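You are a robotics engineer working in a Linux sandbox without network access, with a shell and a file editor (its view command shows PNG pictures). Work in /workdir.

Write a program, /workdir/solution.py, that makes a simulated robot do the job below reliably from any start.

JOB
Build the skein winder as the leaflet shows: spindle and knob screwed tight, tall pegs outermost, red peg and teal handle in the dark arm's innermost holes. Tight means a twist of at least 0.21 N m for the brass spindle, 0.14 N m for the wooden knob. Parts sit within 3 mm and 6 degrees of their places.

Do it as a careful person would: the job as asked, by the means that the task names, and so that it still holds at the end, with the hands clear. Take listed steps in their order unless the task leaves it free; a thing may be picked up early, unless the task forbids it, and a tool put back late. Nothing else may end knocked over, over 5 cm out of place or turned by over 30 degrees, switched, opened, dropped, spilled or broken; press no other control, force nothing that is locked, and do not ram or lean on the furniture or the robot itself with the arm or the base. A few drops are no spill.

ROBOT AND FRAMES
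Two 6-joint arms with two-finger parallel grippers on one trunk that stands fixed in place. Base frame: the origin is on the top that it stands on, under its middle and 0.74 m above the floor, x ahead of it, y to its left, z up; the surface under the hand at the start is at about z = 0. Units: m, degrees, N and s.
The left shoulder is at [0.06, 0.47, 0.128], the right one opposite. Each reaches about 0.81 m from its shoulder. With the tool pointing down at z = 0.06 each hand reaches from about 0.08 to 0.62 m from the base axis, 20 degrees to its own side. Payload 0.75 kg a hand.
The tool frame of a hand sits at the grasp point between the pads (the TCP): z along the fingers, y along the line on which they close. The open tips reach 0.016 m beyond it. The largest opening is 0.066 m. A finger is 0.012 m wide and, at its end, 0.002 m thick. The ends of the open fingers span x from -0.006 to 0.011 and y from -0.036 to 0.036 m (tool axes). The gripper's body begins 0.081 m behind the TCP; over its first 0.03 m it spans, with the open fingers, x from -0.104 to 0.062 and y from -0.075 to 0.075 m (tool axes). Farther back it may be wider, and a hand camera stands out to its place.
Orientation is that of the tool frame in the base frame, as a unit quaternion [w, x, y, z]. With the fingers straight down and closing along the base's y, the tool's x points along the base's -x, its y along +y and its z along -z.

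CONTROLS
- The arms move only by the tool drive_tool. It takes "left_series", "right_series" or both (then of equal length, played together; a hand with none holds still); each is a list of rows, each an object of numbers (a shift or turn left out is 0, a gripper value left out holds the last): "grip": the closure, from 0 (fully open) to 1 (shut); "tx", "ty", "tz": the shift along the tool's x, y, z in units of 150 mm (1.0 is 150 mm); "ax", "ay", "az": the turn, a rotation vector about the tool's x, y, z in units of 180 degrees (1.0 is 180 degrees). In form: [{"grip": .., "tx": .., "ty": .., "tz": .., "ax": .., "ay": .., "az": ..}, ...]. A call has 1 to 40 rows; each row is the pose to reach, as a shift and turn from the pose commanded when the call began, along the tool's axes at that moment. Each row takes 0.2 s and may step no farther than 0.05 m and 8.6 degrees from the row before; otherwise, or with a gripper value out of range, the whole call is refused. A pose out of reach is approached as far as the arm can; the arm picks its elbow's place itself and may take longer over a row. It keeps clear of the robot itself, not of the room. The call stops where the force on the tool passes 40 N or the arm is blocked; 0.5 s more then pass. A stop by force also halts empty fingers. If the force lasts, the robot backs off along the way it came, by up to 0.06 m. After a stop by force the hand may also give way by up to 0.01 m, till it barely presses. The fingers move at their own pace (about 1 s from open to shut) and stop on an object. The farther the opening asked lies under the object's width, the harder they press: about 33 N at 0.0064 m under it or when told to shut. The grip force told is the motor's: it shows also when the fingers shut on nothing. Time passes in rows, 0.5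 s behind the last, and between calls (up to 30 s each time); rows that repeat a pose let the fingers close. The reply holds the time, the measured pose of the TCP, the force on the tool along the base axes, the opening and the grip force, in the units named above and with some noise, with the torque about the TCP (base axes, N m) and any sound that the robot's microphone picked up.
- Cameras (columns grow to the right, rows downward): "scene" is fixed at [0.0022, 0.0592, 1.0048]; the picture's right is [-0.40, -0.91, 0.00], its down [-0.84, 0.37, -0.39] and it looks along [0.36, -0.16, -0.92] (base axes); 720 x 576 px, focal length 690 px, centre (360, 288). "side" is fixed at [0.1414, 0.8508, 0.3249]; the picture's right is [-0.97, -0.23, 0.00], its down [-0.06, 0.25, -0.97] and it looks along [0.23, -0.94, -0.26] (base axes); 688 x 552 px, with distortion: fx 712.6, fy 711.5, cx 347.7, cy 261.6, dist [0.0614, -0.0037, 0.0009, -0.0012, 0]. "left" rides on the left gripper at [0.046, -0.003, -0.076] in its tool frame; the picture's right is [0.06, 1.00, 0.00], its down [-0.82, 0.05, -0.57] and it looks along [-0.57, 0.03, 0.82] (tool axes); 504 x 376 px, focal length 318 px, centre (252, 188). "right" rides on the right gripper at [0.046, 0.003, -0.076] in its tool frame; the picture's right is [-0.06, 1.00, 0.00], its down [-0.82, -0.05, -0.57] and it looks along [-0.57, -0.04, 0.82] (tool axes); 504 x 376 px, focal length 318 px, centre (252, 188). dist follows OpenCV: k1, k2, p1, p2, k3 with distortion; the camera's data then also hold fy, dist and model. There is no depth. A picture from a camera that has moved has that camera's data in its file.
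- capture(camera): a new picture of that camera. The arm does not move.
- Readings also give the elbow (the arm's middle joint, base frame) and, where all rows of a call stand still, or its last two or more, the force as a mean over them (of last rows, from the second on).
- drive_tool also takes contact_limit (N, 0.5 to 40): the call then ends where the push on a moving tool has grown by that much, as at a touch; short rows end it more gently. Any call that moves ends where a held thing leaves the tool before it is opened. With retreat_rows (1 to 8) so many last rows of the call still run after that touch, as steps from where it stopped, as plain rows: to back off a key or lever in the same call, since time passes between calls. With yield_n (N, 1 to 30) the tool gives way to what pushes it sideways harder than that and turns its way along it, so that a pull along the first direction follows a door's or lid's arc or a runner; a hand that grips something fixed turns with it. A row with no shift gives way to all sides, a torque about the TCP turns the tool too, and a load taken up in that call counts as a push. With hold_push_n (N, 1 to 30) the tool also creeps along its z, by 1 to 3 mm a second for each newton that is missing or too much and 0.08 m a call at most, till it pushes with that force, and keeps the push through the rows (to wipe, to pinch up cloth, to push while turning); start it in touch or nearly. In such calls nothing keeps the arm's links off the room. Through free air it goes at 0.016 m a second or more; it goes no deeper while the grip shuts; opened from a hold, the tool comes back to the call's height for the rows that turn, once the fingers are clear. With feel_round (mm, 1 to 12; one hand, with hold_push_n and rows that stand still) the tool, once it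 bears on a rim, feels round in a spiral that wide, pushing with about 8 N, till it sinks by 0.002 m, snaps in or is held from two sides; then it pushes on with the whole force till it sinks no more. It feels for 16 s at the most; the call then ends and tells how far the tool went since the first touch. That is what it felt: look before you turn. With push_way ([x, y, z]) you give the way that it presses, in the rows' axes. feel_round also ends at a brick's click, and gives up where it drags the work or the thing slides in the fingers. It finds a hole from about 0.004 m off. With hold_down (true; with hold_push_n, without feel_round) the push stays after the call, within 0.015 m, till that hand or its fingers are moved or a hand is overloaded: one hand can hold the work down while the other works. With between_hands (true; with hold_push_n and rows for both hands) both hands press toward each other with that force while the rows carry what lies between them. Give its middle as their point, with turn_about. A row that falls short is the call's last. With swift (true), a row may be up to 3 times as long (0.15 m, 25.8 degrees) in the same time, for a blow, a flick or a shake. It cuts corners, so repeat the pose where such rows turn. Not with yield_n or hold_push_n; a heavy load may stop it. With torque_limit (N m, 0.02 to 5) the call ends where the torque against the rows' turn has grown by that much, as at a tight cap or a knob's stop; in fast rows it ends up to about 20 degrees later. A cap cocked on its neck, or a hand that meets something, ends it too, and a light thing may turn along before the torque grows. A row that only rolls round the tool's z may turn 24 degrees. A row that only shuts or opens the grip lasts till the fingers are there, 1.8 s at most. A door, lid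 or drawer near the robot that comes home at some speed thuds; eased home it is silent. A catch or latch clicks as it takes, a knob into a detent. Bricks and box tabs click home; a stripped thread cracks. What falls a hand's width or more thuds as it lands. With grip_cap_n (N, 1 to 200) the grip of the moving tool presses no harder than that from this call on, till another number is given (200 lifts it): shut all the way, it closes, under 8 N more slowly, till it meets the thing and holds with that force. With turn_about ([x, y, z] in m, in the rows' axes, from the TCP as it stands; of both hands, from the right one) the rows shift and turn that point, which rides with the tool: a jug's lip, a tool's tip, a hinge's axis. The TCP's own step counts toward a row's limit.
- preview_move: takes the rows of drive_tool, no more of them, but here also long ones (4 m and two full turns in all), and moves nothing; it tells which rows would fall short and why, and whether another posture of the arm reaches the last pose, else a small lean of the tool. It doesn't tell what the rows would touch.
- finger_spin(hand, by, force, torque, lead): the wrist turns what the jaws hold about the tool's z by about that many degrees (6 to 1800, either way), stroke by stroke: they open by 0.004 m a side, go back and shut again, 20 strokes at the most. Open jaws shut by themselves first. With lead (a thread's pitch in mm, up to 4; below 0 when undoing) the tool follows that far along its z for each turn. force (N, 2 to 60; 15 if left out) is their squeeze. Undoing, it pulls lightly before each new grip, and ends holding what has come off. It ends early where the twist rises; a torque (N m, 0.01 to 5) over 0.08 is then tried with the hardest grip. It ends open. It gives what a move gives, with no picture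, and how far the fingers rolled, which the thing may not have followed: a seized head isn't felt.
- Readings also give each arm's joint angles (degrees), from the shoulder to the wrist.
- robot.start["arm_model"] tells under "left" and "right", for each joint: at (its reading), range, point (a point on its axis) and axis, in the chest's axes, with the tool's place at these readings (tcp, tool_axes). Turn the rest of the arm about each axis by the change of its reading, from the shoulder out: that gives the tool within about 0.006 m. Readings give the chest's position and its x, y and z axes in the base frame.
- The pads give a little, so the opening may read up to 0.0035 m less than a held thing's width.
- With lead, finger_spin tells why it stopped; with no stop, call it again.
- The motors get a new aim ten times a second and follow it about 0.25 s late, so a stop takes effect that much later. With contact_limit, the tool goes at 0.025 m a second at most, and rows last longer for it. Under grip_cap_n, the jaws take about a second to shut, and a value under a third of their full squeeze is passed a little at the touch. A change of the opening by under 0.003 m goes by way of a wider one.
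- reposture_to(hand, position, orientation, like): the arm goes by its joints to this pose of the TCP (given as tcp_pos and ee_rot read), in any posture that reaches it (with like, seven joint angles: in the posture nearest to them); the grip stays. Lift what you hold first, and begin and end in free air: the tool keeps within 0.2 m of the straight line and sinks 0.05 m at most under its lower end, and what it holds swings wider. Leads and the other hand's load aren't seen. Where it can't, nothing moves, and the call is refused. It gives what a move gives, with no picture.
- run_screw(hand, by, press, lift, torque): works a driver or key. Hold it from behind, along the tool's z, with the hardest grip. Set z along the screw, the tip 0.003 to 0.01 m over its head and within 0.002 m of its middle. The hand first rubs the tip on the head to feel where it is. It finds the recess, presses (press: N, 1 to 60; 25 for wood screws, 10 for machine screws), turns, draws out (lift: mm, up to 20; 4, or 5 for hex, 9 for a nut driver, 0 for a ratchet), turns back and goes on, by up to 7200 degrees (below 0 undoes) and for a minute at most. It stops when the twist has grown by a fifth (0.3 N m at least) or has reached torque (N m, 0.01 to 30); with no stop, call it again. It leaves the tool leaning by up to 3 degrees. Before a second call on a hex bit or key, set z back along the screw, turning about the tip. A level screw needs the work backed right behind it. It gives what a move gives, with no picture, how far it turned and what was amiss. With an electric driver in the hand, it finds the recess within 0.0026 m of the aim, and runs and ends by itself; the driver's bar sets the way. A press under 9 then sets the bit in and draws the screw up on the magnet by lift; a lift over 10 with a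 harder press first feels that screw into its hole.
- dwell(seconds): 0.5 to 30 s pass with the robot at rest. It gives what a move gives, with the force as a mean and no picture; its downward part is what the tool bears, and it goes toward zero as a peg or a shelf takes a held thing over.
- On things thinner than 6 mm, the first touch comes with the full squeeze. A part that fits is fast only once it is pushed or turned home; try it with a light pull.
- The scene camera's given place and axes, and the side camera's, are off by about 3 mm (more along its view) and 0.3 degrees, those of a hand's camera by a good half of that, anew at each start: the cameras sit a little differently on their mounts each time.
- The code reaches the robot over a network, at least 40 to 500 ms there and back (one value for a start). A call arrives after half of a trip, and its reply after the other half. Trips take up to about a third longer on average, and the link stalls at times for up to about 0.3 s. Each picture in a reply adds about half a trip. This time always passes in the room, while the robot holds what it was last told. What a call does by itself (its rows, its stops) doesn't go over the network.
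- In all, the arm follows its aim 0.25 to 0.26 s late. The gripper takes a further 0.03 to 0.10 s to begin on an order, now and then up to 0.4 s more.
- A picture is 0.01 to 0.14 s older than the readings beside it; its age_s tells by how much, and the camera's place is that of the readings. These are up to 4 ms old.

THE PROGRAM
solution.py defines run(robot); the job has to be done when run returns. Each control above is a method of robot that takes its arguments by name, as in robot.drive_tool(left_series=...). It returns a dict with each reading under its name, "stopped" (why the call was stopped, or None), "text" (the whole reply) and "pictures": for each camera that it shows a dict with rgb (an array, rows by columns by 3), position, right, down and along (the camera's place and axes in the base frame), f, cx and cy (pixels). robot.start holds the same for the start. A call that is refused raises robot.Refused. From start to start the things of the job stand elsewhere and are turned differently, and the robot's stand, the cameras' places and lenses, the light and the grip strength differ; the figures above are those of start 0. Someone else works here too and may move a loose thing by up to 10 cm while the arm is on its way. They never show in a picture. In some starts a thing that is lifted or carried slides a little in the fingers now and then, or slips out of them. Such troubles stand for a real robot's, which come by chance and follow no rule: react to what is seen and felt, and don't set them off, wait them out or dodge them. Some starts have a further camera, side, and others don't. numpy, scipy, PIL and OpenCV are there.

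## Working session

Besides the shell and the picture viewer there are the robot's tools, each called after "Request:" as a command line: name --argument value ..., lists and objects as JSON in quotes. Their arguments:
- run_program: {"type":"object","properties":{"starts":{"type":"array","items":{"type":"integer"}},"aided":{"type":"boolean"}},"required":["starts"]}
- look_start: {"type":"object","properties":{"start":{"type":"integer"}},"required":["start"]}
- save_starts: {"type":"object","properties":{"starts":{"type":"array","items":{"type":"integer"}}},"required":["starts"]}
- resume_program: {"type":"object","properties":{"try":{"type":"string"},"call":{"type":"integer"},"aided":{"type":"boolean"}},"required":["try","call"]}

Start 0 reads:
t: 0.0
left_tcp_pos: [0.2883, 0.0001, 0.213]
left_ee_rot: [-0.003, 0.003, 1.0, 0.008]
left_ft_force: [0.6, -2.4, 0.5]
left_ft_torque: [0.07, 0.03, -0.02]
left_gripper_width: 0.0657
left_finger_force: 0.0
left_joint angles: [64.1, 41.4, 0.0, 29.4, 0.0, 110.3, 63.8]
left_elbow: [0.1665, 0.2516, 0.3153]
right_tcp_pos: [0.3137, -0.3501, 0.2758]
right_ee_rot: [-0.004, -0.002, 1.0, -0.003]
right_ft_force: [-0.2, -0.5, 1.0]
right_ft_torque: [0.0, 0.05, -0.03]
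right_gripper_width: 0.066
right_finger_force: 0.1
right_joint angles: [25.4, -13.9, 0.0, 95.8, -0.2, 98.8, 25.2]
right_elbow: [0.047, -0.4756, 0.4328]
chest position: [0.0001, -0.0, 0.128]
chest axes: [[1.0, 0.0004, 0.0], [-0.0004, 1.0, 0.0], [0.0, 0.0, 1.0]]
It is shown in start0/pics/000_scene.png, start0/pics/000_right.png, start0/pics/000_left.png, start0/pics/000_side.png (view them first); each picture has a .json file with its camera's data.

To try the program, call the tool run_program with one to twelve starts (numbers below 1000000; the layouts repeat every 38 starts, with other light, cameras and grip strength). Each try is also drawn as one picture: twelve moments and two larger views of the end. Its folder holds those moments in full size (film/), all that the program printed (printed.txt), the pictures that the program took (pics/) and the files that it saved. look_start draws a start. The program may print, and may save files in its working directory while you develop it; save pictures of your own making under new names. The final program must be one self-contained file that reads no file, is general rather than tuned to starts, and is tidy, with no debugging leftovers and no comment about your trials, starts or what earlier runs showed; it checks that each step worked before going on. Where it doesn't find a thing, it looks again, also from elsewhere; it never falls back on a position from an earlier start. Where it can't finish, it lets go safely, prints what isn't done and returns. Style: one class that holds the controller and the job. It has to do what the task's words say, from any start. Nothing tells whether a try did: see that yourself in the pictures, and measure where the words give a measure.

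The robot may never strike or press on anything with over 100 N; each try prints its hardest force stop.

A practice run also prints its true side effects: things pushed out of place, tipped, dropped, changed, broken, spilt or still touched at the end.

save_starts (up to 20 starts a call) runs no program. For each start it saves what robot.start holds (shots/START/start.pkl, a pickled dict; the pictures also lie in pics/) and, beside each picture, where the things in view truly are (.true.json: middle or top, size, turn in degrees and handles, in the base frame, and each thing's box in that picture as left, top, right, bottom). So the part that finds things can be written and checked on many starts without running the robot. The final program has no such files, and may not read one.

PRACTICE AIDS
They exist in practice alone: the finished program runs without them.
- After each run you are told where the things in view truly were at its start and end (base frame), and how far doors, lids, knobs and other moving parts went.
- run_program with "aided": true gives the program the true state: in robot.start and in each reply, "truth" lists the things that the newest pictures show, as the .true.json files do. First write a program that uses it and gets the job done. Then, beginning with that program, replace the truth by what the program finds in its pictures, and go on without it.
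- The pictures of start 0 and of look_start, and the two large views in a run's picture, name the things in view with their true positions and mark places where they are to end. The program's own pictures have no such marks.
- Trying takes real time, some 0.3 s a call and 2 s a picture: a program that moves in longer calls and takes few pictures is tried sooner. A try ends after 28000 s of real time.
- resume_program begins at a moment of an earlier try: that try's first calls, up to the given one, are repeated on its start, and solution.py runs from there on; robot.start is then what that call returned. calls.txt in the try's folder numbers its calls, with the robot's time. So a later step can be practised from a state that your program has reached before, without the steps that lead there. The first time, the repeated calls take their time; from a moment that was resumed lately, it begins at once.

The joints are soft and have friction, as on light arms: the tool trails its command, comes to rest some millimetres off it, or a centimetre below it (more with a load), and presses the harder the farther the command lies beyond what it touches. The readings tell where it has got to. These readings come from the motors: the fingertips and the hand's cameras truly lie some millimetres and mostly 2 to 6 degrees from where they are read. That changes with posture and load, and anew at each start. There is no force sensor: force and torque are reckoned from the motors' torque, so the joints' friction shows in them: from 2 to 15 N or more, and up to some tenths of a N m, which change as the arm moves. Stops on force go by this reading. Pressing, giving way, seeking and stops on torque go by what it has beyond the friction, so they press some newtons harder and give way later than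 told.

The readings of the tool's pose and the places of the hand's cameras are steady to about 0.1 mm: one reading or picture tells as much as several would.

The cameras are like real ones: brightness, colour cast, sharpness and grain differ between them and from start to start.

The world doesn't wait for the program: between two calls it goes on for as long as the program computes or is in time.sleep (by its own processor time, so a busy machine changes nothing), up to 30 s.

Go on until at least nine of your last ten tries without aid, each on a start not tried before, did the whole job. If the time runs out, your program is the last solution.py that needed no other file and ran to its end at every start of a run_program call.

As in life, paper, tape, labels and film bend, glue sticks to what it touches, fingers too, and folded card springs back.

```bash
cd /workdir; ls -laR . | head -50; nproc; free -g; python3 -c "import cv2, scipy, numpy, sys; print(cv2.__version__, scipy.__version__, numpy.__version__, sys.version)"
```

```text
.:
total 16
drwxr-xr-x  4 agent agent 4096 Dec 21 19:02 .
drwxr-xr-x 22 root  root  4096 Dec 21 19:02 ..
drwxr-xr-x  2 agent agent 4096 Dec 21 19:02 pics
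drwxr-xr-x  3 agent agent 4096 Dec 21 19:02 start0

./pics:
total 8
drwxr-xr-x 2 agent agent 4096 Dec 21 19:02 .
drwxr-xr-x 4 agent agent 4096 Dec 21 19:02 ..

./start0:
total 12
drwxr-xr-x 3 agent agent 4096 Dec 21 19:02 .
drwxr-xr-x 4 agent agent 4096 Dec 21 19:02 ..
drwxr-xr-x 2 agent agent 4096 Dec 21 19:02 pics

./start0/pics:
total 1512
drwxr-xr-x 2 agent agent   4096 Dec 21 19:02 .
drwxr-xr-x 3 agent agent   4096 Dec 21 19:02 ..
-rw-r--r-- 1 agent agent    197 Jan  1  1970 000_left.json
-rw-r--r-- 1 agent agent 260571 Jan  1  1970 000_left.png
-rw-r--r-- 1 agent agent    200 Jan  1  1970 000_right.json
-rw-r--r-- 1 agent agent 223597 Jan  1  1970 000_right.png
-rw-r--r-- 1 agent agent    197 Jan  1  1970 000_scene.json
-rw-r--r-- 1 agent agent 554118 Jan  1  1970 000_scene.png
-rw-r--r-- 1 agent agent    276 Jan  1  1970 000_side.json
-rw-r--r-- 1 agent agent 476944 Jan  1  1970 000_side.png
2
               total        used        free      shared  buff/cache   available
Mem:               3           0           3           0           0           3
Swap:              0           0           0
4.12.0 1.16.1 2.3.5 3.13.15 (main, Aug  5 2026, 12:25:43) [GCC 15.3.0]
```

View /workdir/start0/pics/000_scene.png

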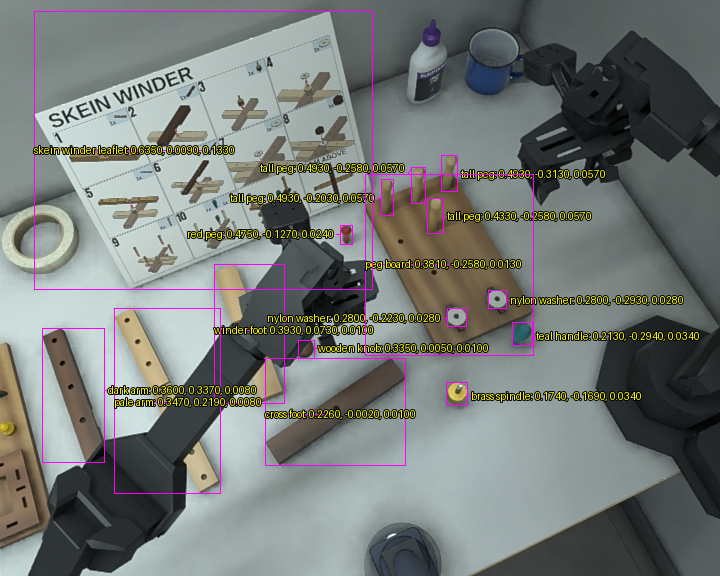

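View /workdir/start0/pics/000_right.png

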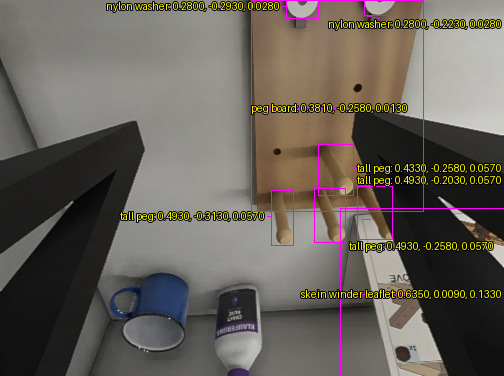

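View /workdir/start0/pics/000_left.png

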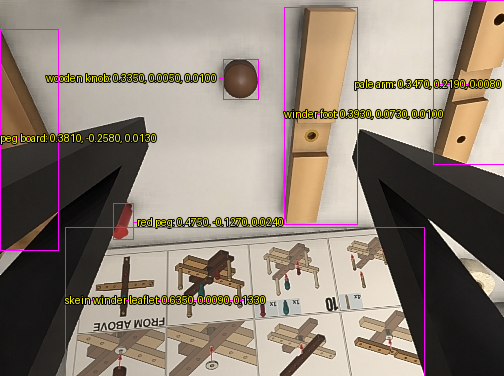

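View /workdir/start0/pics/000_side.png

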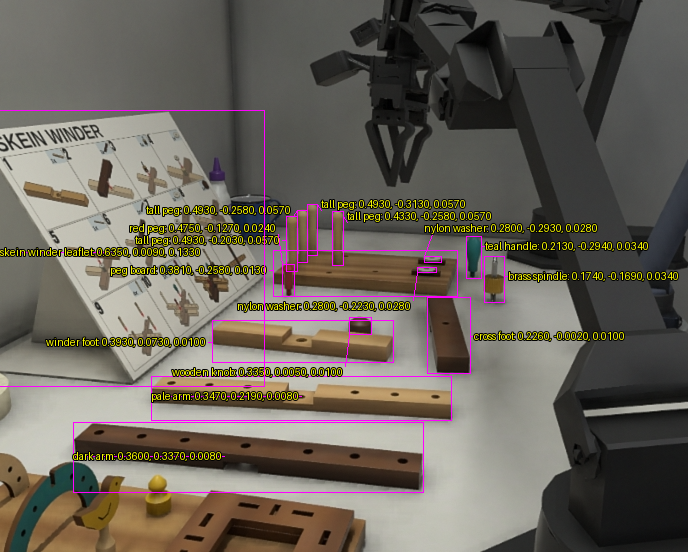

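Request:
save_starts --starts '[0,1,2,3,4,5,6,7,8,9,10,11,12,13,14,15,16,17,18,19]'

```text
shots/0: start.pkl, pics/000_scene.true.json, pics/000_right.true.json, pics/000_left.true.json, pics/000_side.true.json
shots/1: start.pkl, pics/000_scene.true.json, pics/000_right.true.json, pics/000_left.true.json, pics/000_side.true.json
shots/2: start.pkl, pics/000_scene.true.json, pics/000_right.true.json, pics/000_left.true.json, pics/000_side.true.json
shots/3: start.pkl, pics/000_scene.true.json, pics/000_right.true.json, pics/000_left.true.json, pics/000_side.true.json
shots/4: start.pkl, pics/000_scene.true.json, pics/000_right.true.json, pics/000_left.true.json, pics/000_side.true.json
shots/5: start.pkl, pics/000_scene.true.json, pics/000_right.true.json, pics/000_left.true.json, pics/000_side.true.json
shots/6: start.pkl, pics/000_scene.true.json, pics/000_right.true.json, pics/000_left.true.json, pics/000_side.true.json
shots/7: start.pkl, pics/000_scene.true.json, pics/000_right.true.json, pics/000_left.true.json, pics/000_side.true.json
shots/8: start.pkl, pics/000_scene.true.json, pics/000_right.true.json, pics/000_left.true.json, pics/000_side.true.json
shots/9: start.pkl, pics/000_scene.true.json, pics/000_right.true.json, pics/000_left.true.json, pics/000_side.true.json
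shots/10: start.pkl, pics/000_scene.true.json, pics/000_right.true.json, pics/000_left.true.json, pics/000_side.true.json
shots/11: start.pkl, pics/000_scene.true.json, pics/000_right.true.json, pics/000_left.true.json, pics/000_side.true.json
shots/12: start.pkl, pics/000_scene.true.json, pics/000_right.true.json, pics/000_left.true.json, pics/000_side.true.json
shots/13: start.pkl, pics/000_scene.true.json, pics/000_right.true.json, pics/000_left.true.json, pics/000_side.true.json
shots/14: start.pkl, pics/000_scene.true.json, pics/000_right.true.json, pics/000_left.true.json, pics/000_side.true.json
shots/15: start.pkl, pics/000_scene.true.json, pics/000_right.true.json, pics/000_left.true.json, pics/000_side.true.json
shots/16: start.pkl, pics/000_scene.true.json, pics/000_right.true.json, pics/000_left.true.json, pics/000_side.true.json
shots/17: start.pkl, pics/000_scene.true.json, pics/000_right.true.json, pics/000_left.true.json, pics/000_side.true.json
shots/18: start.pkl, pics/000_scene.true.json, pics/000_right.true.json, pics/000_left.true.json, pics/000_side.true.json
shots/19: start.pkl, pics/000_scene.true.json, pics/000_right.true.json, pics/000_left.true.json, pics/000_side.true.json
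```

```bash
cd /workdir; for f in start0/pics/*.json; do echo $f; cat $f; echo; done; pip list 2>/dev/null
```

```text
start0/pics/000_left.json
{"position": [0.2431, -0.0035, 0.2893], "right": [-0.0556, 0.9984, 0.015], "down": [0.8204, 0.0372, 0.5706], "along": [0.5691, 0.044, -0.8211], "f": 317.7, "cx": 252.0, "cy": 188.0, "age_s": 0.041}
start0/pics/000_right.json
{"position": [0.2677, -0.3469, 0.3531], "right": [0.0562, 0.9983, -0.0096], "down": [0.8214, -0.0407, 0.569], "along": [0.5677, -0.0399, -0.8223], "f": 317.7, "cx": 252.0, "cy": 188.0, "age_s": 0.037}
start0/pics/000_scene.json
{"position": [0.0022, 0.0592, 1.0048], "right": [-0.404, -0.9148, 0.0], "down": [-0.8414, 0.3716, -0.3924], "along": [0.359, -0.1585, -0.9198], "f": 689.5, "cx": 360.0, "cy": 288.0, "age_s": 0.106}
start0/pics/000_side.json
{"position": [0.1414, 0.8508, 0.3249], "right": [-0.9724, -0.2335, 0.0], "down": [-0.0595, 0.248, -0.9669], "along": [0.2257, -0.9402, -0.255], "f": 712.6, "cx": 347.7, "cy": 261.6, "fy": 711.5, "dist": [0.0614, -0.0037, 0.0009, -0.0012, 0], "model": "radial", "age_s": 0.108}
```

```bash
cd /workdir; ls shots/0 shots/0/pics; cat shots/0/pics/000_scene.true.json; python3 -c "
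import pickle
d=pickle.load(open('shots/0/start.pkl','rb'))
for k,v in d.items():
    if k=='pictures':
        for c,p in v.items(): print(c,{a:(b if a!='rgb' else b.shape) for a,b in p.items()})
    else: print(k,':',v)
"
```

```text
shots/0:
pics
start.pkl

shots/0/pics:
000_left.json
000_left.png
000_left.true.json
000_right.json
000_right.png
000_right.true.json
000_scene.json
000_scene.png
000_scene.true.json
000_side.json
000_side.png
000_side.true.json
{"time_s": 0.0, "things": [{"name": "winder foot", "centre": [0.393, 0.073, 0.01], "size": [0.22, 0.036, 0.02], "yaw": 178.0, "tilt": 0, "foot_top_z": [0.0, 0.02], "box": [214, 264, 284, 403]}, {"name": "cross foot", "centre": [0.226, -0.002, 0.01], "size": [0.22, 0.036, 0.02], "yaw": -79.0, "tilt": 0, "foot_top_z": [0.0, 0.02], "box": [265, 358, 405, 465]}, {"name": "nylon washer", "centre": [0.28, -0.223, 0.028], "size": [0.028, 0.028, 0.003], "yaw": -90.0, "tilt": 0, "foot_top_z": [0.026, 0.029], "box": [447, 308, 466, 326]}, {"name": "nylon washer", "centre": [0.28, -0.293, 0.028], "size": [0.028, 0.028, 0.003], "yaw": -90.0, "tilt": 0, "foot_top_z": [0.026, 0.029], "box": [488, 290, 506, 308]}, {"name": "pale arm", "centre": [0.347, 0.219, 0.008], "size": [0.3, 0.03, 0.016], "yaw": -173.0, "tilt": 0, "foot_top_z": [0.0, 0.016], "box": [114, 308, 220, 493]}, {"name": "dark arm", "centre": [0.36, 0.337, 0.008], "size": [0.3, 0.03, 0.016], "yaw": -177.0, "tilt": 0, "foot_top_z": [0.0, 0.016], "box": [42, 328, 104, 462]}, {"name": "tall peg", "centre": [0.493, -0.203, 0.057], "size": [0.018, 0.018, 0.099], "yaw": -90.0, "tilt": 0, "foot_top_z": [0.007, 0.106], "box": [381, 179, 393, 215]}, {"name": "tall peg", "centre": [0.493, -0.258, 0.057], "size": [0.018, 0.018, 0.099], "yaw": -90.0, "tilt": 0, "foot_top_z":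 [0.007, 0.106], "box": [411, 167, 425, 203]}, {"name": "tall peg", "centre": [0.493, -0.313, 0.057], "size": [0.018, 0.018, 0.099], "yaw": -90.0, "tilt": 0, "foot_top_z": [0.007, 0.106], "box": [441, 155, 457, 191]}, {"name": "tall peg", "centre": [0.433, -0.258, 0.057], "size": [0.018, 0.018, 0.099], "yaw": -90.0, "tilt": 0, "foot_top_z": [0.007, 0.106], "box": [427, 198, 443, 233]}, {"name": "red peg", "centre": [0.475, -0.127, 0.024], "size": [0.018, 0.018, 0.048], "yaw": -28.0, "tilt": 0, "foot_top_z": [0.0, 0.048], "box": [340, 225, 352, 244]}, {"name": "teal handle", "centre": [0.213, -0.294, 0.034], "size": [0.024, 0.024, 0.067], "yaw": 7.0, "tilt": 0, "foot_top_z": [0.0, 0.067], "box": [512, 322, 532, 345]}, {"name": "brass spindle", "centre": [0.174, -0.169, 0.034], "size": [0.028, 0.027, 0.069], "yaw": 167.0, "tilt": 0, "foot_top_z": [0.0, 0.069], "box": [446, 382, 467, 405]}, {"name": "wooden knob", "centre": [0.335, 0.005, 0.01], "size": [0.03, 0.03, 0.02], "yaw": 71.0, "tilt": 0, "foot_top_z": [0.0, 0.02], "box": [298, 340, 314, 358]}, {"name": "peg board", "centre": [0.381, -0.258, 0.013], "size": [0.16, 0.275, 0.026], "yaw": -90.0, "tilt": 0, "foot_top_z": [0.0, 0.026], "box": [365, 174, 533, 355]}, {"name": "skein winder leaflet", "centre": [0.635, 0.009, 0.133], "size": [0.42, 0.193, 0.265], "yaw": -89.0, "tilt": 0, "foot_top_z": [0.0, 0.265], "box": [34, 11, 372, 289]}]}stopped : None
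text : t: 0.0
left_tcp_pos: [0.2883, 0.0001, 0.213]
left_ee_rot: [-0.003, 0.003, 1.0, 0.008]
left_ft_force: [0.6, -2.4, 0.5]
left_ft_torque: [0.07, 0.03, -0.02]
left_gripper_width: 0.0657
left_finger_force: 0.0
left_joint angles: [64.1, 41.4, 0.0, 29.4, 0.0, 110.3, 63.8]
left_elbow: [0.1665, 0.2516, 0.3153]
right_tcp_pos: [0.3137, -0.3501, 0.2758]
right_ee_rot: [-0.004, -0.002, 1.0, -0.003]
right_ft_force: [-0.2, -0.5, 1.0]
right_ft_torque: [0.0, 0.05, -0.03]
right_gripper_width: 0.066
right_finger_force: 0.1
right_joint angles: [25.4, -13.9, 0.0, 95.8, -0.2, 98.8, 25.2]
right_elbow: [0.047, -0.4756, 0.4328]
chest position: [0.0001, -0.0, 0.128]
chest axes: [[1.0, 0.0004, 0.0], [-0.0004, 1.0, 0.0], [0.0, 0.0, 1.0]]
t : 0.0
left_tcp_pos : [0.2883, 0.0001, 0.213]
left_ee_rot : [-0.003, 0.003, 1.0, 0.008]
left_ft_force : [0.6, -2.4, 0.5]
left_ft_torque : [0.07, 0.03, -0.02]
left_gripper_width : 0.0657
left_finger_force : 0.0
left_joint angles : [64.1, 41.4, 0.0, 29.4, 0.0, 110.3, 63.8]
left_elbow : [0.1665, 0.2516, 0.3153]
right_tcp_pos : [0.3137, -0.3501, 0.2758]
right_ee_rot : [-0.004, -0.002, 1.0, -0.003]
right_ft_force : [-0.2, -0.5, 1.0]
right_ft_torque : [0.0, 0.05, -0.03]
right_gripper_width : 0.066
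right_finger_force : 0.1
right_joint angles : [25.4, -13.9, 0.0, 95.8, -0.2, 98.8, 25.2]
right_elbow : [0.047, -0.4756, 0.4328]
chest position : [0.0001, -0.0, 0.128]
chest axes : [[1.0, 0.0004, 0.0], [-0.0004, 1.0, 0.0], [0.0, 0.0, 1.0]]
scene {'position': array([0.0022, 0.0592, 1.0048]), 'right': array([-0.404 , -0.9148,  0.    ]), 'down': array([-0.8414,  0.3716, -0.3924]), 'along': array([ 0.359 , -0.1585, -0.9198]), 'f': 689.5, 'cx': 360.0, 'cy': 288.0, 'age_s': 0.106, 'rgb': (576, 720, 3)}
right {'position': array([ 0.2677, -0.3469,  0.3531]), 'right': array([ 0.0562,  0.9983, -0.0096]), 'down': array([ 0.8214, -0.0407,  0.569 ]), 'along': array([ 0.5677, -0.0399, -0.8223]), 'f': 317.7, 'cx': 252.0, 'cy': 188.0, 'age_s': 0.037, 'rgb': (376, 504, 3)}
left {'position': array([ 0.2431, -0.0035,  0.2893]), 'right': array([-0.0556,  0.9984,  0.015 ]), 'down': array([0.8204, 0.0372, 0.5706]), 'along': array([ 0.5691,  0.044 , -0.8211]), 'f': 317.7, 'cx': 252.0, 'cy': 188.0, 'age_s': 0.041, 'rgb': (376, 504, 3)}
side {'position': array([0.1414, 0.8508, 0.3249]), 'right': array([-0.9724, -0.2335,  0.    ]), 'down': array([-0.0595,  0.248 , -0.9669]), 'along': array([ 0.2257, -0.9402, -0.255 ]), 'f': 712.6, 'cx': 347.7, 'cy': 261.6, 'fy': 711.5, 'dist': array([ 0.0614, -0.0037,  0.0009, -0.0012,  0.    ]), 'model': 'radial', 'age_s': 0.108, 'rgb': (552, 688, 3)}
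arm_model : {'left': {'at': [64.09, 41.37, 0.0, 29.36, 0.05, 110.3, 63.75], 'range': [[-175.0, 175.0], [-104.0, 70.0], [0.0, 0.0], [2.0, 178.0], [-175.0, 175.0], [-105.0, 126.0], [-175.0, 175.0]], 'point': [[0.06, 0.47, -0.048], [0.06, 0.47, 0.0], [0.06, 0.47, 0.0], [0.1662, 0.2515, 0.1858], [0.2487, 0.0816, 0.2518], [0.2899, -0.0033, 0.2848], [0.289, -0.0016, 0.1801]], 'axis': [[0.0, 0.0, -1.0], [0.8995, 0.437, 0.0], [0.0, 0.0, 0.0], [0.8995, 0.437, 0.0], [-0.4125, 0.8491, -0.33], [0.8996, 0.4368, -0.0008], [0.0086, -0.0158, 0.9998]], 'slides': [False, False, False, False, False, False, False], 'tcp': [0.2883, -0.0001, 0.0851], 'tool_axes': [[-1.0, 0.0052, 0.0079], [0.0054, 0.9999, 0.0158], [-0.0078, 0.0158, -0.9998]]}, 'right': {'at': [25.39, -13.89, 0.0, 95.84, -0.16, 98.76, 25.19], 'range': [[-175.0, 175.0], [-104.0, 70.0], [0.0, 0.0], [2.0, 178.0], [-175.0, 175.0], [-105.0, 126.0], [-175.0, 175.0]], 'point': [[0.06, -0.47, -0.048], [0.06, -0.47, 0.0], [0.06, -0.47, 0.0], [0.0472, -0.4761, 0.3056], [0.2261, -0.3912, 0.3336], [0.3155, -0.3487, 0.3476], [0.3145, -0.3495, 0.2428]], 'axis': [[0.0, 0.0, 1.0], [-0.4288, 0.9034, 0.0], [0.0, 0.0, 0.0], [-0.4288, 0.9034, 0.0], [0.8945, 0.4246, 0.14], [-0.4285, 0.9035, -0.0027], [-0.0101, -0.0078, -0.9999]], 'slides': [False, False, False, False, False, False, False], 'tcp': [0.3136, -0.3503, 0.1478], 'tool_axes': [[-1.0, -0.0023, 0.0094], [-0.0024, 1.0, -0.0078], [-0.0093, -0.0078, -0.9999]]}}
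```

Request:
save_starts --starts '[20,21,22,23,24,25,26,27,28,29,30,31,32,33,34,35,36,37]'

```text
shots/20: start.pkl, pics/000_scene.true.json, pics/000_right.true.json, pics/000_left.true.json, pics/000_side.true.json
shots/21: start.pkl, pics/000_scene.true.json, pics/000_right.true.json, pics/000_left.true.json, pics/000_side.true.json
shots/22: start.pkl, pics/000_scene.true.json, pics/000_right.true.json, pics/000_left.true.json, pics/000_side.true.json
shots/23: start.pkl, pics/000_scene.true.json, pics/000_right.true.json, pics/000_left.true.json, pics/000_side.true.json
shots/24: start.pkl, pics/000_scene.true.json, pics/000_right.true.json, pics/000_left.true.json, pics/000_side.true.json
shots/25: start.pkl, pics/000_scene.true.json, pics/000_right.true.json, pics/000_left.true.json, pics/000_side.true.json
shots/26: start.pkl, pics/000_scene.true.json, pics/000_right.true.json, pics/000_left.true.json, pics/000_side.true.json
shots/27: start.pkl, pics/000_scene.true.json, pics/000_right.true.json, pics/000_left.true.json, pics/000_side.true.json
shots/28: start.pkl, pics/000_scene.true.json, pics/000_right.true.json, pics/000_left.true.json, pics/000_side.true.json
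shots/29: start.pkl, pics/000_scene.true.json, pics/000_right.true.json, pics/000_left.true.json, pics/000_side.true.json
shots/30: start.pkl, pics/000_scene.true.json, pics/000_right.true.json, pics/000_left.true.json, pics/000_side.true.json
shots/31: start.pkl, pics/000_scene.true.json, pics/000_right.true.json, pics/000_left.true.json, pics/000_side.true.json
shots/32: start.pkl, pics/000_scene.true.json, pics/000_right.true.json, pics/000_left.true.json, pics/000_side.true.json
shots/33: start.pkl, pics/000_scene.true.json, pics/000_right.true.json, pics/000_left.true.json, pics/000_side.true.json
shots/34: start.pkl, pics/000_scene.true.json, pics/000_right.true.json, pics/000_left.true.json, pics/000_side.true.json
shots/35: start.pkl, pics/000_scene.true.json, pics/000_right.true.json, pics/000_left.true.json, pics/000_side.true.json
shots/36: start.pkl, pics/000_scene.true.json, pics/000_right.true.json, pics/000_left.true.json, pics/000_side.true.json
shots/37: start.pkl, pics/000_scene.true.json, pics/000_right.true.json, pics/000_left.true.json, pics/000_side.true.json
```

```bash
cd /workdir; mkdir -p dev; cat > dev/mont.py <<'E'
import sys, cv2, numpy as np
def mont(files, cols, scale, out, labels=None):
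    ims=[cv2.imread(f) if isinstance(f,str) else f for f in files]
    ims=[cv2.resize(i,None,fx=scale,fy=scale,interpolation=cv2.INTER_AREA if scale<1 else cv2.INTER_CUBIC) for i in ims]
    h=max(i.shape[0] for i in ims); w=max(i.shape[1] for i in ims)
    rows=(len(ims)+cols-1)//cols
    M=np.zeros((rows*h,cols*w,3),np.uint8)
    for k,i in enumerate(ims):
        M[k//cols*h:k//cols*h+i.shape[0],k%cols*w:k%cols*w+i.shape[1]]=i
        if labels: cv2.putText(M,str(labels[k]),(k%cols*w+5,k//cols*h+18),0,0.55,(0,255,255),1,cv2.LINE_AA)
    cv2.imwrite(out,M)
if __name__=='__main__':
    out,cols,scale=sys.argv[1],int(sys.argv[2]),float(sys.argv[3])
    fs=sys.argv[4:]
    mont(fs,cols,scale,out,[f.split('/')[-1][:-4] for f in fs])
E
cd dev; python3 -c "
from mont import *
for a in range(0,38,9):
    s=list(range(a,min(a+9,38)))
    mont([f'../shots/{i}/pics/000_scene.png' for i in s],3,0.85,f'm{a}.png',s)
"
cat > lay.py <<'E'
import json,pickle,numpy as np
for s in range(38):
    T={}
    d=pickle.load(open(f'../shots/{s}/start.pkl','rb'))
    for c in d['pictures']:
        for t in json.load(open(f'../shots/{s}/pics/000_{c}.true.json'))['things']:
            T[(t['name'],tuple(t['centre']))]=t
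    print(s,list(d['pictures']),d['left_tcp_pos'],d['right_tcp_pos'],d['pictures']['scene']['position'], d['arm_model']['left']['point'][0])
    print('   ','; '.join(f"{n.split()[0][:5]}{n.split()[-1][:2]} {c[0]:.2f},{c[1]:.2f},{t['yaw']:.0f}" for (n,c),t in T.items() if n not in('tall peg','nylon washer')))
E
python3 lay.py
```

```text
0 ['scene', 'right', 'left', 'side'] [0.2883, 0.0001, 0.213] [0.3137, -0.3501, 0.2758] [0.0022 0.0592 1.0048] [0.06, 0.47, -0.048]
    windefo 0.39,0.07,178; crossfo 0.23,-0.00,-79; palear 0.35,0.22,-173; darkar 0.36,0.34,-177; redpe 0.47,-0.13,-28; tealha 0.21,-0.29,7; brasssp 0.17,-0.17,167; woodekn 0.34,0.01,71; pegbo 0.38,-0.26,-90; skeinle 0.64,0.01,-89
1 ['scene', 'right', 'left', 'side'] [0.2878, 0.0204, 0.213] [0.3585, -0.4266, 0.2522] [-0.1335  0.1365  1.356 ] [0.06, 0.47, -0.048]
    windefo 0.24,0.02,177; crossfo 0.48,0.05,-79; palear 0.26,0.14,-21; darkar 0.26,0.31,-7; redpe 0.27,-0.34,-150; tealha 0.48,-0.21,33; brasssp 0.30,-0.05,13; woodekn 0.40,-0.39,104; pegbo 0.29,-0.23,-88; skeinle 0.65,-0.02,-90
2 ['scene', 'right', 'left', 'side'] [0.3512, 0.0314, 0.2128] [0.3287, -0.3102, 0.273] [-0.087  -0.208   1.4322] [0.06, 0.47, -0.048]
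    windefo 0.31,0.04,-14; crossfo 0.45,0.17,-13; palear 0.38,0.36,0; darkar 0.35,0.28,9; redpe 0.47,-0.45,69; tealha 0.33,-0.07,144; brasssp 0.26,-0.07,50; woodekn 0.19,-0.38,55; pegbo 0.29,-0.22,-77; skeinle 0.61,-0.11,-89
3 ['scene', 'right', 'left', 'side'] [0.395, 0.4708, 0.2034] [0.2768, -0.3488, 0.3291] [-0.0279  0.1578  1.0902] [0.06, 0.47, -0.048]
    windefo 0.37,-0.02,-90; crossfo 0.47,0.08,106; palear 0.22,0.07,-96; darkar 0.28,0.33,-14; redpe 0.09,-0.21,106; tealha 0.29,-0.02,-4; brasssp 0.54,-0.38,143; woodekn 0.26,-0.12,154; yellobi 0.39,0.50,-90; slottar 0.44,0.48,-90
4 ['scene', 'right', 'left', 'side'] [0.289, 0.0052, 0.2131] [0.308, -0.283, 0.3122] [-0.048  -0.1378  1.033 ] [0.06, 0.47, -0.048]
    windefo 0.36,0.02,179; crossfo 0.37,0.12,-21; palear 0.33,0.24,-4; darkar 0.43,0.33,2; redpe 0.46,-0.06,87; tealha 0.22,-0.12,71; brasssp 0.23,0.12,-81; woodekn 0.44,-0.14,117; pegbo 0.32,-0.28,-95; skeinle 0.64,-0.03,-93
5 ['scene', 'right', 'left', 'side'] [0.3965, 0.4697, 0.2783] [0.3072, -0.447, 0.2843] [ 0.1021 -0.2567  1.0373] [0.06, 0.47, -0.048]
    windefo 0.43,-0.02,-133; crossfo 0.20,-0.02,28; palear 0.32,0.20,-6; darkar 0.34,0.33,3; redpe 0.65,-0.27,-59; tealha 0.42,-0.38,72; brasssp 0.25,-0.40,53; woodekn 0.47,-0.16,-99; yellobi 0.39,0.50,-90; slottar 0.44,0.48,-90
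6 ['scene', 'right', 'left', 'side'] [0.3955, 0.4709, 0.2035] [0.26, -0.3819, 0.3448] [-0.0319 -0.0299  1.1157] [0.06, 0.47, -0.048]
    windefo 0.17,0.01,-140; crossfo 0.40,-0.02,-83; palear 0.32,0.17,-2; darkar 0.31,0.25,-1; redpe 0.07,-0.17,96; tealha 0.10,-0.34,-67; brasssp 0.53,-0.34,72; woodekn 0.37,-0.24,133; yellobi 0.34,0.45,-90; slottar 0.39,0.43,-90
7 ['scene', 'right', 'left', 'side'] [0.3962, 0.4695, 0.2729] [0.3281, -0.461, 0.2773] [ 0.2365 -0.0769  1.1252] [0.06, 0.47, -0.048]
    windefo 0.32,-0.03,-82; crossfo 0.20,0.06,-108; palear 0.22,0.22,4; darkar 0.36,0.36,1; redpe 0.40,-0.10,159; tealha 0.13,-0.30,-110; brasssp 0.30,-0.42,179; woodekn 0.14,-0.22,17; slottar 0.39,0.48,-90; yellobi 0.34,0.50,-90
8 ['scene', 'right', 'left', 'side'] [0.3497, 0.0463, 0.2131] [0.395, -0.4698, 0.2103] [0.0309 0.1961 1.0246] [0.06, 0.47, -0.048]
    windefo 0.38,-0.07,-147; crossfo 0.20,0.03,80; palear 0.34,0.19,5; darkar 0.35,0.32,-164; redpe 0.34,0.10,-141; tealha 0.12,-0.36,-146; brasssp 0.36,0.04,167; woodekn 0.19,-0.26,100; pegbo 0.37,-0.25,-94; enamemu 0.67,-0.50,-130
9 ['scene', 'right', 'left', 'side'] [0.3951, 0.4697, 0.2032] [0.3053, -0.3696, 0.343] [ 0.2379 -0.1075  1.0778] [0.06, 0.47, -0.048]
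    windefo 0.28,0.00,-142; crossfo 0.22,0.16,7; palear 0.33,0.34,-1; darkar 0.32,0.23,179; redpe 0.52,-0.26,151; tealha 0.41,-0.02,-20; brasssp 0.29,-0.08,170; woodekn 0.14,-0.20,-65; slottar 0.39,0.48,-90; yellobi 0.34,0.50,-90
10 ['scene', 'right', 'left', 'side'] [0.3954, 0.4696, 0.2306] [0.3232, -0.3548, 0.2366] [ 0.3556 -0.0687  1.0934] [0.06, 0.47, -0.048]
    windefo 0.32,0.00,-91; crossfo 0.21,0.09,-107; palear 0.38,0.34,-2; darkar 0.31,0.27,-1; redpe 0.36,0.16,-127; tealha 0.38,-0.01,-124; brasssp 0.06,-0.11,-29; woodekn 0.44,-0.13,123; slottar 0.39,0.48,-90; yellobi 0.34,0.50,-90
11 ['scene', 'right', 'left', 'side'] [0.2879, 0.0072, 0.2127] [0.3829, -0.4336, 0.2704] [-0.0423 -0.2198  1.3731] [0.06, 0.47, -0.048]
    windefo 0.33,-0.07,36; crossfo 0.32,0.15,-7; palear 0.36,0.23,-4; darkar 0.37,0.34,11; redpe 0.52,-0.01,118; tealha 0.53,-0.33,176; brasssp 0.32,0.06,-130; woodekn 0.20,-0.26,94; pegbo 0.35,-0.30,-103; gluebo 0.69,-0.37,-78
12 ['scene', 'right', 'left', 'side'] [0.2877, 0.0025, 0.2133] [0.3825, -0.3204, 0.2149] [0.067  0.1852 1.015 ] [0.06, 0.47, -0.048]
    windefo 0.22,0.03,72; crossfo 0.41,0.05,67; palear 0.36,0.21,-1; darkar 0.36,0.32,-10; redpe 0.49,-0.01,76; tealha 0.40,-0.36,-154; brasssp 0.47,-0.12,145; woodekn 0.34,-0.24,84; pegbo 0.37,-0.28,-83; gluebo 0.69,-0.37,-78
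13 ['scene', 'right', 'left', 'side'] [0.3953, 0.4707, 0.2032] [0.3512, -0.4022, 0.3269] [ 0.0148 -0.0091  1.0913] [0.06, 0.47, -0.048]
    windefo 0.27,0.07,13; crossfo 0.30,0.15,-3; palear 0.27,0.26,2; darkar 0.16,0.33,176; redpe 0.15,-0.21,175; tealha 0.39,-0.01,13; brasssp 0.43,-0.38,-6; woodekn 0.20,-0.03,-71; slottar 0.39,0.48,-90; yellobi 0.34,0.50,-90
14 ['scene', 'right', 'left', 'side'] [0.2876, 0.0182, 0.2118] [0.3489, -0.3566, 0.3118] [ 0.0555 -0.1756  1.0114] [0.06, 0.47, -0.048]
    windefo 0.40,-0.03,-82; crossfo 0.36,0.17,168; palear 0.34,0.26,0; darkar 0.35,0.33,172; redpe 0.50,-0.11,96; tealha 0.11,-0.08,9; brasssp 0.24,0.07,4; woodekn 0.45,-0.20,-118; pegbo 0.38,-0.29,-91; skeinle 0.64,-0.01,-91
15 ['scene', 'right', 'left', 'side'] [0.3954, 0.4707, 0.203] [0.3136, -0.3957, 0.3146] [0.2429 0.0694 1.135 ] [0.06, 0.47, -0.048]
    windefo 0.31,-0.06,-161; crossfo 0.31,0.05,-5; palear 0.30,0.15,12; darkar 0.32,0.27,-172; redpe 0.35,-0.47,75; tealha 0.42,-0.44,-91; brasssp 0.29,-0.18,80; woodekn 0.56,-0.37,-28; yellobi 0.39,0.45,-90; slottar 0.44,0.43,-90
16 ['scene', 'right', 'left', 'side'] [0.348, 0.0544, 0.2131] [0.324, -0.2636, 0.2708] [0.0402 0.0974 1.0032] [0.06, 0.47, -0.048]
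    windefo 0.40,0.03,164; crossfo 0.41,0.14,4; palear 0.29,0.21,180; darkar 0.42,0.30,5; redpe 0.29,-0.14,169; tealha 0.28,-0.07,58; brasssp 0.25,0.05,-133; woodekn 0.22,-0.21,-47; pegbo 0.39,-0.27,-88; skeinle 0.65,-0.02,-90
17 ['scene', 'right', 'left', 'side'] [0.2869, 0.0202, 0.2129] [0.3256, -0.2618, 0.2676] [0.0388 0.2164 1.1037] [0.06, 0.47, -0.048]
    windefo 0.18,0.05,171; crossfo 0.45,0.06,83; palear 0.36,0.22,0; darkar 0.33,0.33,-171; redpe 0.57,-0.40,57; tealha 0.29,-0.08,-81; brasssp 0.34,0.06,-12; woodekn 0.21,0.17,-109; pegbo 0.36,-0.29,-87; skeinle 0.63,-0.03,-90
18 ['scene', 'right', 'left', 'side'] [0.3968, 0.4697, 0.2861] [0.3582, -0.4115, 0.2915] [ 0.028  -0.1466  1.0775] [0.06, 0.47, -0.048]
    windefo 0.23,-0.03,42; crossfo 0.31,0.15,176; palear 0.30,0.21,2; darkar 0.40,0.30,-1; redpe 0.04,-0.16,-172; tealha 0.55,-0.30,69; brasssp 0.39,-0.42,100; woodekn 0.24,-0.16,-141; slottar 0.39,0.48,-90; yellobi 0.34,0.50,-90
19 ['scene', 'right', 'left', 'side'] [0.3969, 0.4705, 0.2593] [0.362, -0.4352, 0.2649] [ 0.0648 -0.0993  1.1085] [0.06, 0.47, -0.048]
    windefo 0.42,0.02,-129; crossfo 0.29,0.15,0; palear 0.40,0.21,-4; darkar 0.44,0.33,-15; redpe 0.26,-0.41,34; tealha 0.26,-0.05,149; brasssp 0.60,-0.34,-36; woodekn 0.20,-0.12,-160; yellobi 0.39,0.50,-90; slottar 0.44,0.48,-90
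20 ['scene', 'right', 'left', 'side'] [0.2889, -0.002, 0.2128] [0.3255, -0.344, 0.2912] [-0.0256 -0.1501  1.0214] [0.06, 0.47, -0.048]
    windefo 0.24,0.08,-132; crossfo 0.41,-0.00,76; palear 0.39,0.23,3; darkar 0.31,0.33,-16; redpe 0.25,-0.12,67; tealha 0.12,-0.33,179; brasssp 0.50,-0.32,7; woodekn 0.15,-0.26,103; pegbo 0.33,-0.24,-91; skeinle 0.59,-0.03,-91
21 ['scene', 'right', 'left', 'side'] [0.3963, 0.4703, 0.2454] [0.3427, -0.4641, 0.2508] [-0.1027 -0.0708  1.4291] [0.06, 0.47, -0.048]
    windefo 0.26,-0.04,-164; crossfo 0.30,0.12,19; palear 0.34,0.36,5; darkar 0.31,0.24,0; redpe 0.34,-0.43,-25; tealha 0.53,-0.40,-78; brasssp 0.18,-0.18,42; woodekn 0.50,-0.03,141; yellobi 0.39,0.50,-90; slottar 0.44,0.48,-90
22 ['scene', 'right', 'left', 'side'] [0.3962, 0.4695, 0.2494] [0.3336, -0.4281, 0.2545] [-0.1394  0.0817  1.412 ] [0.06, 0.47, -0.048]
    windefo 0.28,0.05,170; crossfo 0.48,-0.04,-100; palear 0.26,0.17,-19; darkar 0.42,0.28,-1; redpe 0.54,-0.32,35; tealha 0.44,-0.45,-70; brasssp 0.09,-0.30,138; woodekn 0.26,-0.07,-7; yellobi 0.39,0.45,-90; slottar 0.44,0.43,-90
23 ['scene', 'right', 'left', 'side'] [0.395, 0.4695, 0.2034] [0.2795, -0.4226, 0.3295] [-0.0494  0.0632  1.0586] [0.06, 0.47, -0.048]
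    windefo 0.23,-0.08,92; crossfo 0.30,0.12,-3; palear 0.41,0.18,179; darkar 0.34,0.28,-21; redpe 0.33,-0.09,-72; tealha 0.32,-0.43,-151; brasssp 0.51,-0.36,-13; woodekn 0.17,-0.17,-161; yellobi 0.34,0.45,-90; slottar 0.39,0.43,-90
24 ['scene', 'right', 'left', 'side'] [0.3963, 0.4698, 0.2716] [0.3473, -0.4844, 0.2776] [0.0749 0.239  1.0785] [0.06, 0.47, -0.048]
    windefo 0.20,-0.09,-10; crossfo 0.42,0.07,-53; palear 0.36,0.23,-4; darkar 0.33,0.32,3; redpe 0.23,0.02,-50; tealha 0.17,-0.17,36; brasssp 0.44,-0.36,138; woodekn 0.59,-0.33,-72; yellobi 0.39,0.50,-90; slottar 0.44,0.48,-90
25 ['scene', 'right', 'left', 'side'] [0.3491, 0.0501, 0.2133] [0.2844, -0.3074, 0.3368] [0.1258 0.0205 1.0849] [0.06, 0.47, -0.048]
    windefo 0.46,-0.01,119; crossfo 0.23,0.10,26; palear 0.30,0.22,8; darkar 0.37,0.33,-160; redpe 0.34,0.00,-152; tealha 0.26,-0.04,109; brasssp 0.31,-0.07,20; woodekn 0.43,-0.39,-100; skeinle 0.65,-0.02,-90; pegbo 0.37,-0.27,-91
26 ['scene', 'right', 'left', 'side'] [0.288, 0.0095, 0.2133] [0.3685, -0.3658, 0.3033] [ 0.0655 -0.037   1.0918] [0.06, 0.47, -0.048]
    windefo 0.27,0.03,17; crossfo 0.38,0.14,-12; palear 0.40,0.22,4; darkar 0.29,0.32,164; redpe 0.24,-0.11,-172; tealha 0.53,-0.38,111; brasssp 0.37,-0.38,-93; woodekn 0.43,-0.04,143; pegbo 0.35,-0.24,-81; skeinle 0.65,-0.06,-90
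27 ['scene', 'right', 'left', 'side'] [0.3425, 0.0819, 0.213] [0.317, -0.2724, 0.2771] [-0.0975  0.0077  0.648 ] [0.06, 0.47, -0.048]
    windefo 0.34,0.05,-6; crossfo 0.39,0.12,-1; palear 0.37,0.17,-2; darkar 0.30,0.27,170; redpe 0.30,-0.06,-59; tealha 0.63,-0.33,-1; brasssp 0.41,-0.02,12; woodekn 0.21,-0.27,-11; pegbo 0.39,-0.21,-92; skeinle 0.64,-0.04,-90
28 ['scene', 'right', 'left', 'side'] [0.3961, 0.4693, 0.2558] [0.3545, -0.4121, 0.2613] [0.0582 0.0692 1.1202] [0.06, 0.47, -0.048]
    windefo 0.23,-0.06,-2; crossfo 0.17,0.08,-54; palear 0.38,0.25,9; darkar 0.31,0.35,5; redpe 0.24,-0.40,44; tealha 0.58,-0.33,128; brasssp 0.44,-0.11,99; woodekn 0.44,-0.38,-169; slottar 0.39,0.48,-90; yellobi 0.34,0.50,-90
29 ['scene', 'right', 'left', 'side'] [0.3954, 0.4708, 0.2032] [0.2665, -0.3218, 0.3237] [0.0425 0.1364 1.1012] [0.06, 0.47, -0.048]
    windefo 0.22,-0.02,-156; crossfo 0.22,0.10,5; palear 0.19,0.27,-10; darkar 0.37,0.37,2; redpe 0.42,0.10,-165; tealha 0.45,-0.17,-176; brasssp 0.36,-0.39,-25; woodekn 0.27,-0.39,138; slottar 0.39,0.48,-90; yellobi 0.34,0.50,-90
30 ['scene', 'right', 'left', 'side'] [0.3955, 0.4707, 0.2034] [0.3645, -0.4617, 0.3233] [-0.0837  0.1096  1.1052] [0.06, 0.47, -0.048]
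    windefo 0.22,-0.11,-123; crossfo 0.32,0.11,0; palear 0.34,0.17,0; darkar 0.30,0.28,170; redpe 0.45,-0.38,-179; tealha 0.39,-0.15,-143; brasssp 0.40,0.03,-90; woodekn 0.34,-0.07,-46; yellobi 0.34,0.45,-90; slottar 0.39,0.43,-90
31 ['scene', 'right', 'left', 'side'] [0.3957, 0.471, 0.24] [0.3305, -0.4022, 0.2457] [-0.013   0.1543  1.0589] [0.06, 0.47, -0.048]
    windefo 0.29,-0.13,11; crossfo 0.25,0.06,2; palear 0.36,0.13,-2; darkar 0.42,0.22,12; redpe 0.33,-0.44,-176; tealha 0.51,-0.31,64; brasssp 0.40,-0.05,152; woodekn 0.51,-0.18,-159; yellobi 0.39,0.40,-90; slottar 0.44,0.38,-90
32 ['scene', 'right', 'left', 'side'] [0.3949, 0.4696, 0.2031] [0.3092, -0.3682, 0.3268] [-0.1579 -0.0943  1.4001] [0.06, 0.47, -0.048]
    windefo 0.36,-0.03,-127; crossfo 0.34,0.10,-1; palear 0.39,0.17,0; darkar 0.32,0.26,-17; redpe 0.21,-0.13,178; tealha 0.15,-0.10,-102; brasssp 0.57,-0.38,-130; woodekn 0.34,-0.46,-128; yellobi 0.39,0.45,-90; slottar 0.44,0.43,-90
33 ['scene', 'right', 'left', 'side'] [0.2874, 0.0003, 0.213] [0.4092, -0.4249, 0.2824] [0.0881 0.2667 0.9904] [0.06, 0.47, -0.048]
    windefo 0.37,0.03,79; crossfo 0.24,0.01,-100; palear 0.29,0.19,3; darkar 0.34,0.29,166; redpe 0.45,-0.05,-17; tealha 0.26,-0.39,164; brasssp 0.51,-0.06,-121; woodekn 0.24,-0.30,98; pegbo 0.29,-0.29,-77; gluebo 0.69,-0.37,-78
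34 ['scene', 'right', 'left', 'side'] [0.3955, 0.4694, 0.2035] [0.284, -0.3073, 0.3156] [0.0043 0.1555 1.0732] [0.06, 0.47, -0.048]
    windefo 0.34,-0.02,102; crossfo 0.33,0.15,178; palear 0.34,0.22,0; darkar 0.28,0.32,23; redpe 0.39,-0.38,-153; tealha 0.45,-0.06,10; brasssp 0.26,-0.40,169; woodekn 0.14,-0.31,-79; slottar 0.39,0.48,-90; yellobi 0.34,0.50,-90
35 ['scene', 'right', 'left', 'side'] [0.2877, 0.0151, 0.2127] [0.434, -0.3929, 0.2492] [-0.1732 -0.0223  1.3336] [0.06, 0.47, -0.048]
    windefo 0.24,0.05,172; crossfo 0.45,-0.01,97; palear 0.41,0.24,11; darkar 0.37,0.36,-172; redpe 0.22,-0.22,-151; tealha 0.14,-0.19,7; brasssp 0.36,-0.12,130; woodekn 0.25,-0.11,-163; pegbo 0.38,-0.27,-90; gluebo 0.69,-0.37,-78
36 ['scene', 'right', 'left', 'side'] [0.2885, -0.006, 0.2129] [0.2776, -0.2186, 0.3172] [ 0.5757 -0.2722  1.42  ] [0.06, 0.47, -0.048]
    windefo 0.41,-0.09,27; crossfo 0.20,0.04,59; palear 0.42,0.20,-5; darkar 0.34,0.34,-10; redpe 0.56,-0.37,68; tealha 0.34,0.04,61; brasssp 0.45,0.07,171; woodekn 0.20,-0.04,-64; pegbo 0.35,-0.26,-88; skeinle 0.64,-0.06,-87
37 ['scene', 'right', 'left', 'side'] [0.396, 0.4696, 0.2449] [0.2847, -0.3447, 0.2514] [ 0.1193 -0.0101  1.0997] [0.06, 0.47, -0.048]
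    windefo 0.41,-0.07,138; crossfo 0.38,0.10,-158; palear 0.42,0.22,0; darkar 0.42,0.30,0; redpe 0.18,-0.05,-134; tealha 0.27,-0.09,-20; brasssp 0.19,-0.26,-3; woodekn 0.29,-0.42,-129; yellobi 0.39,0.50,-90; slottar 0.44,0.48,-90
```

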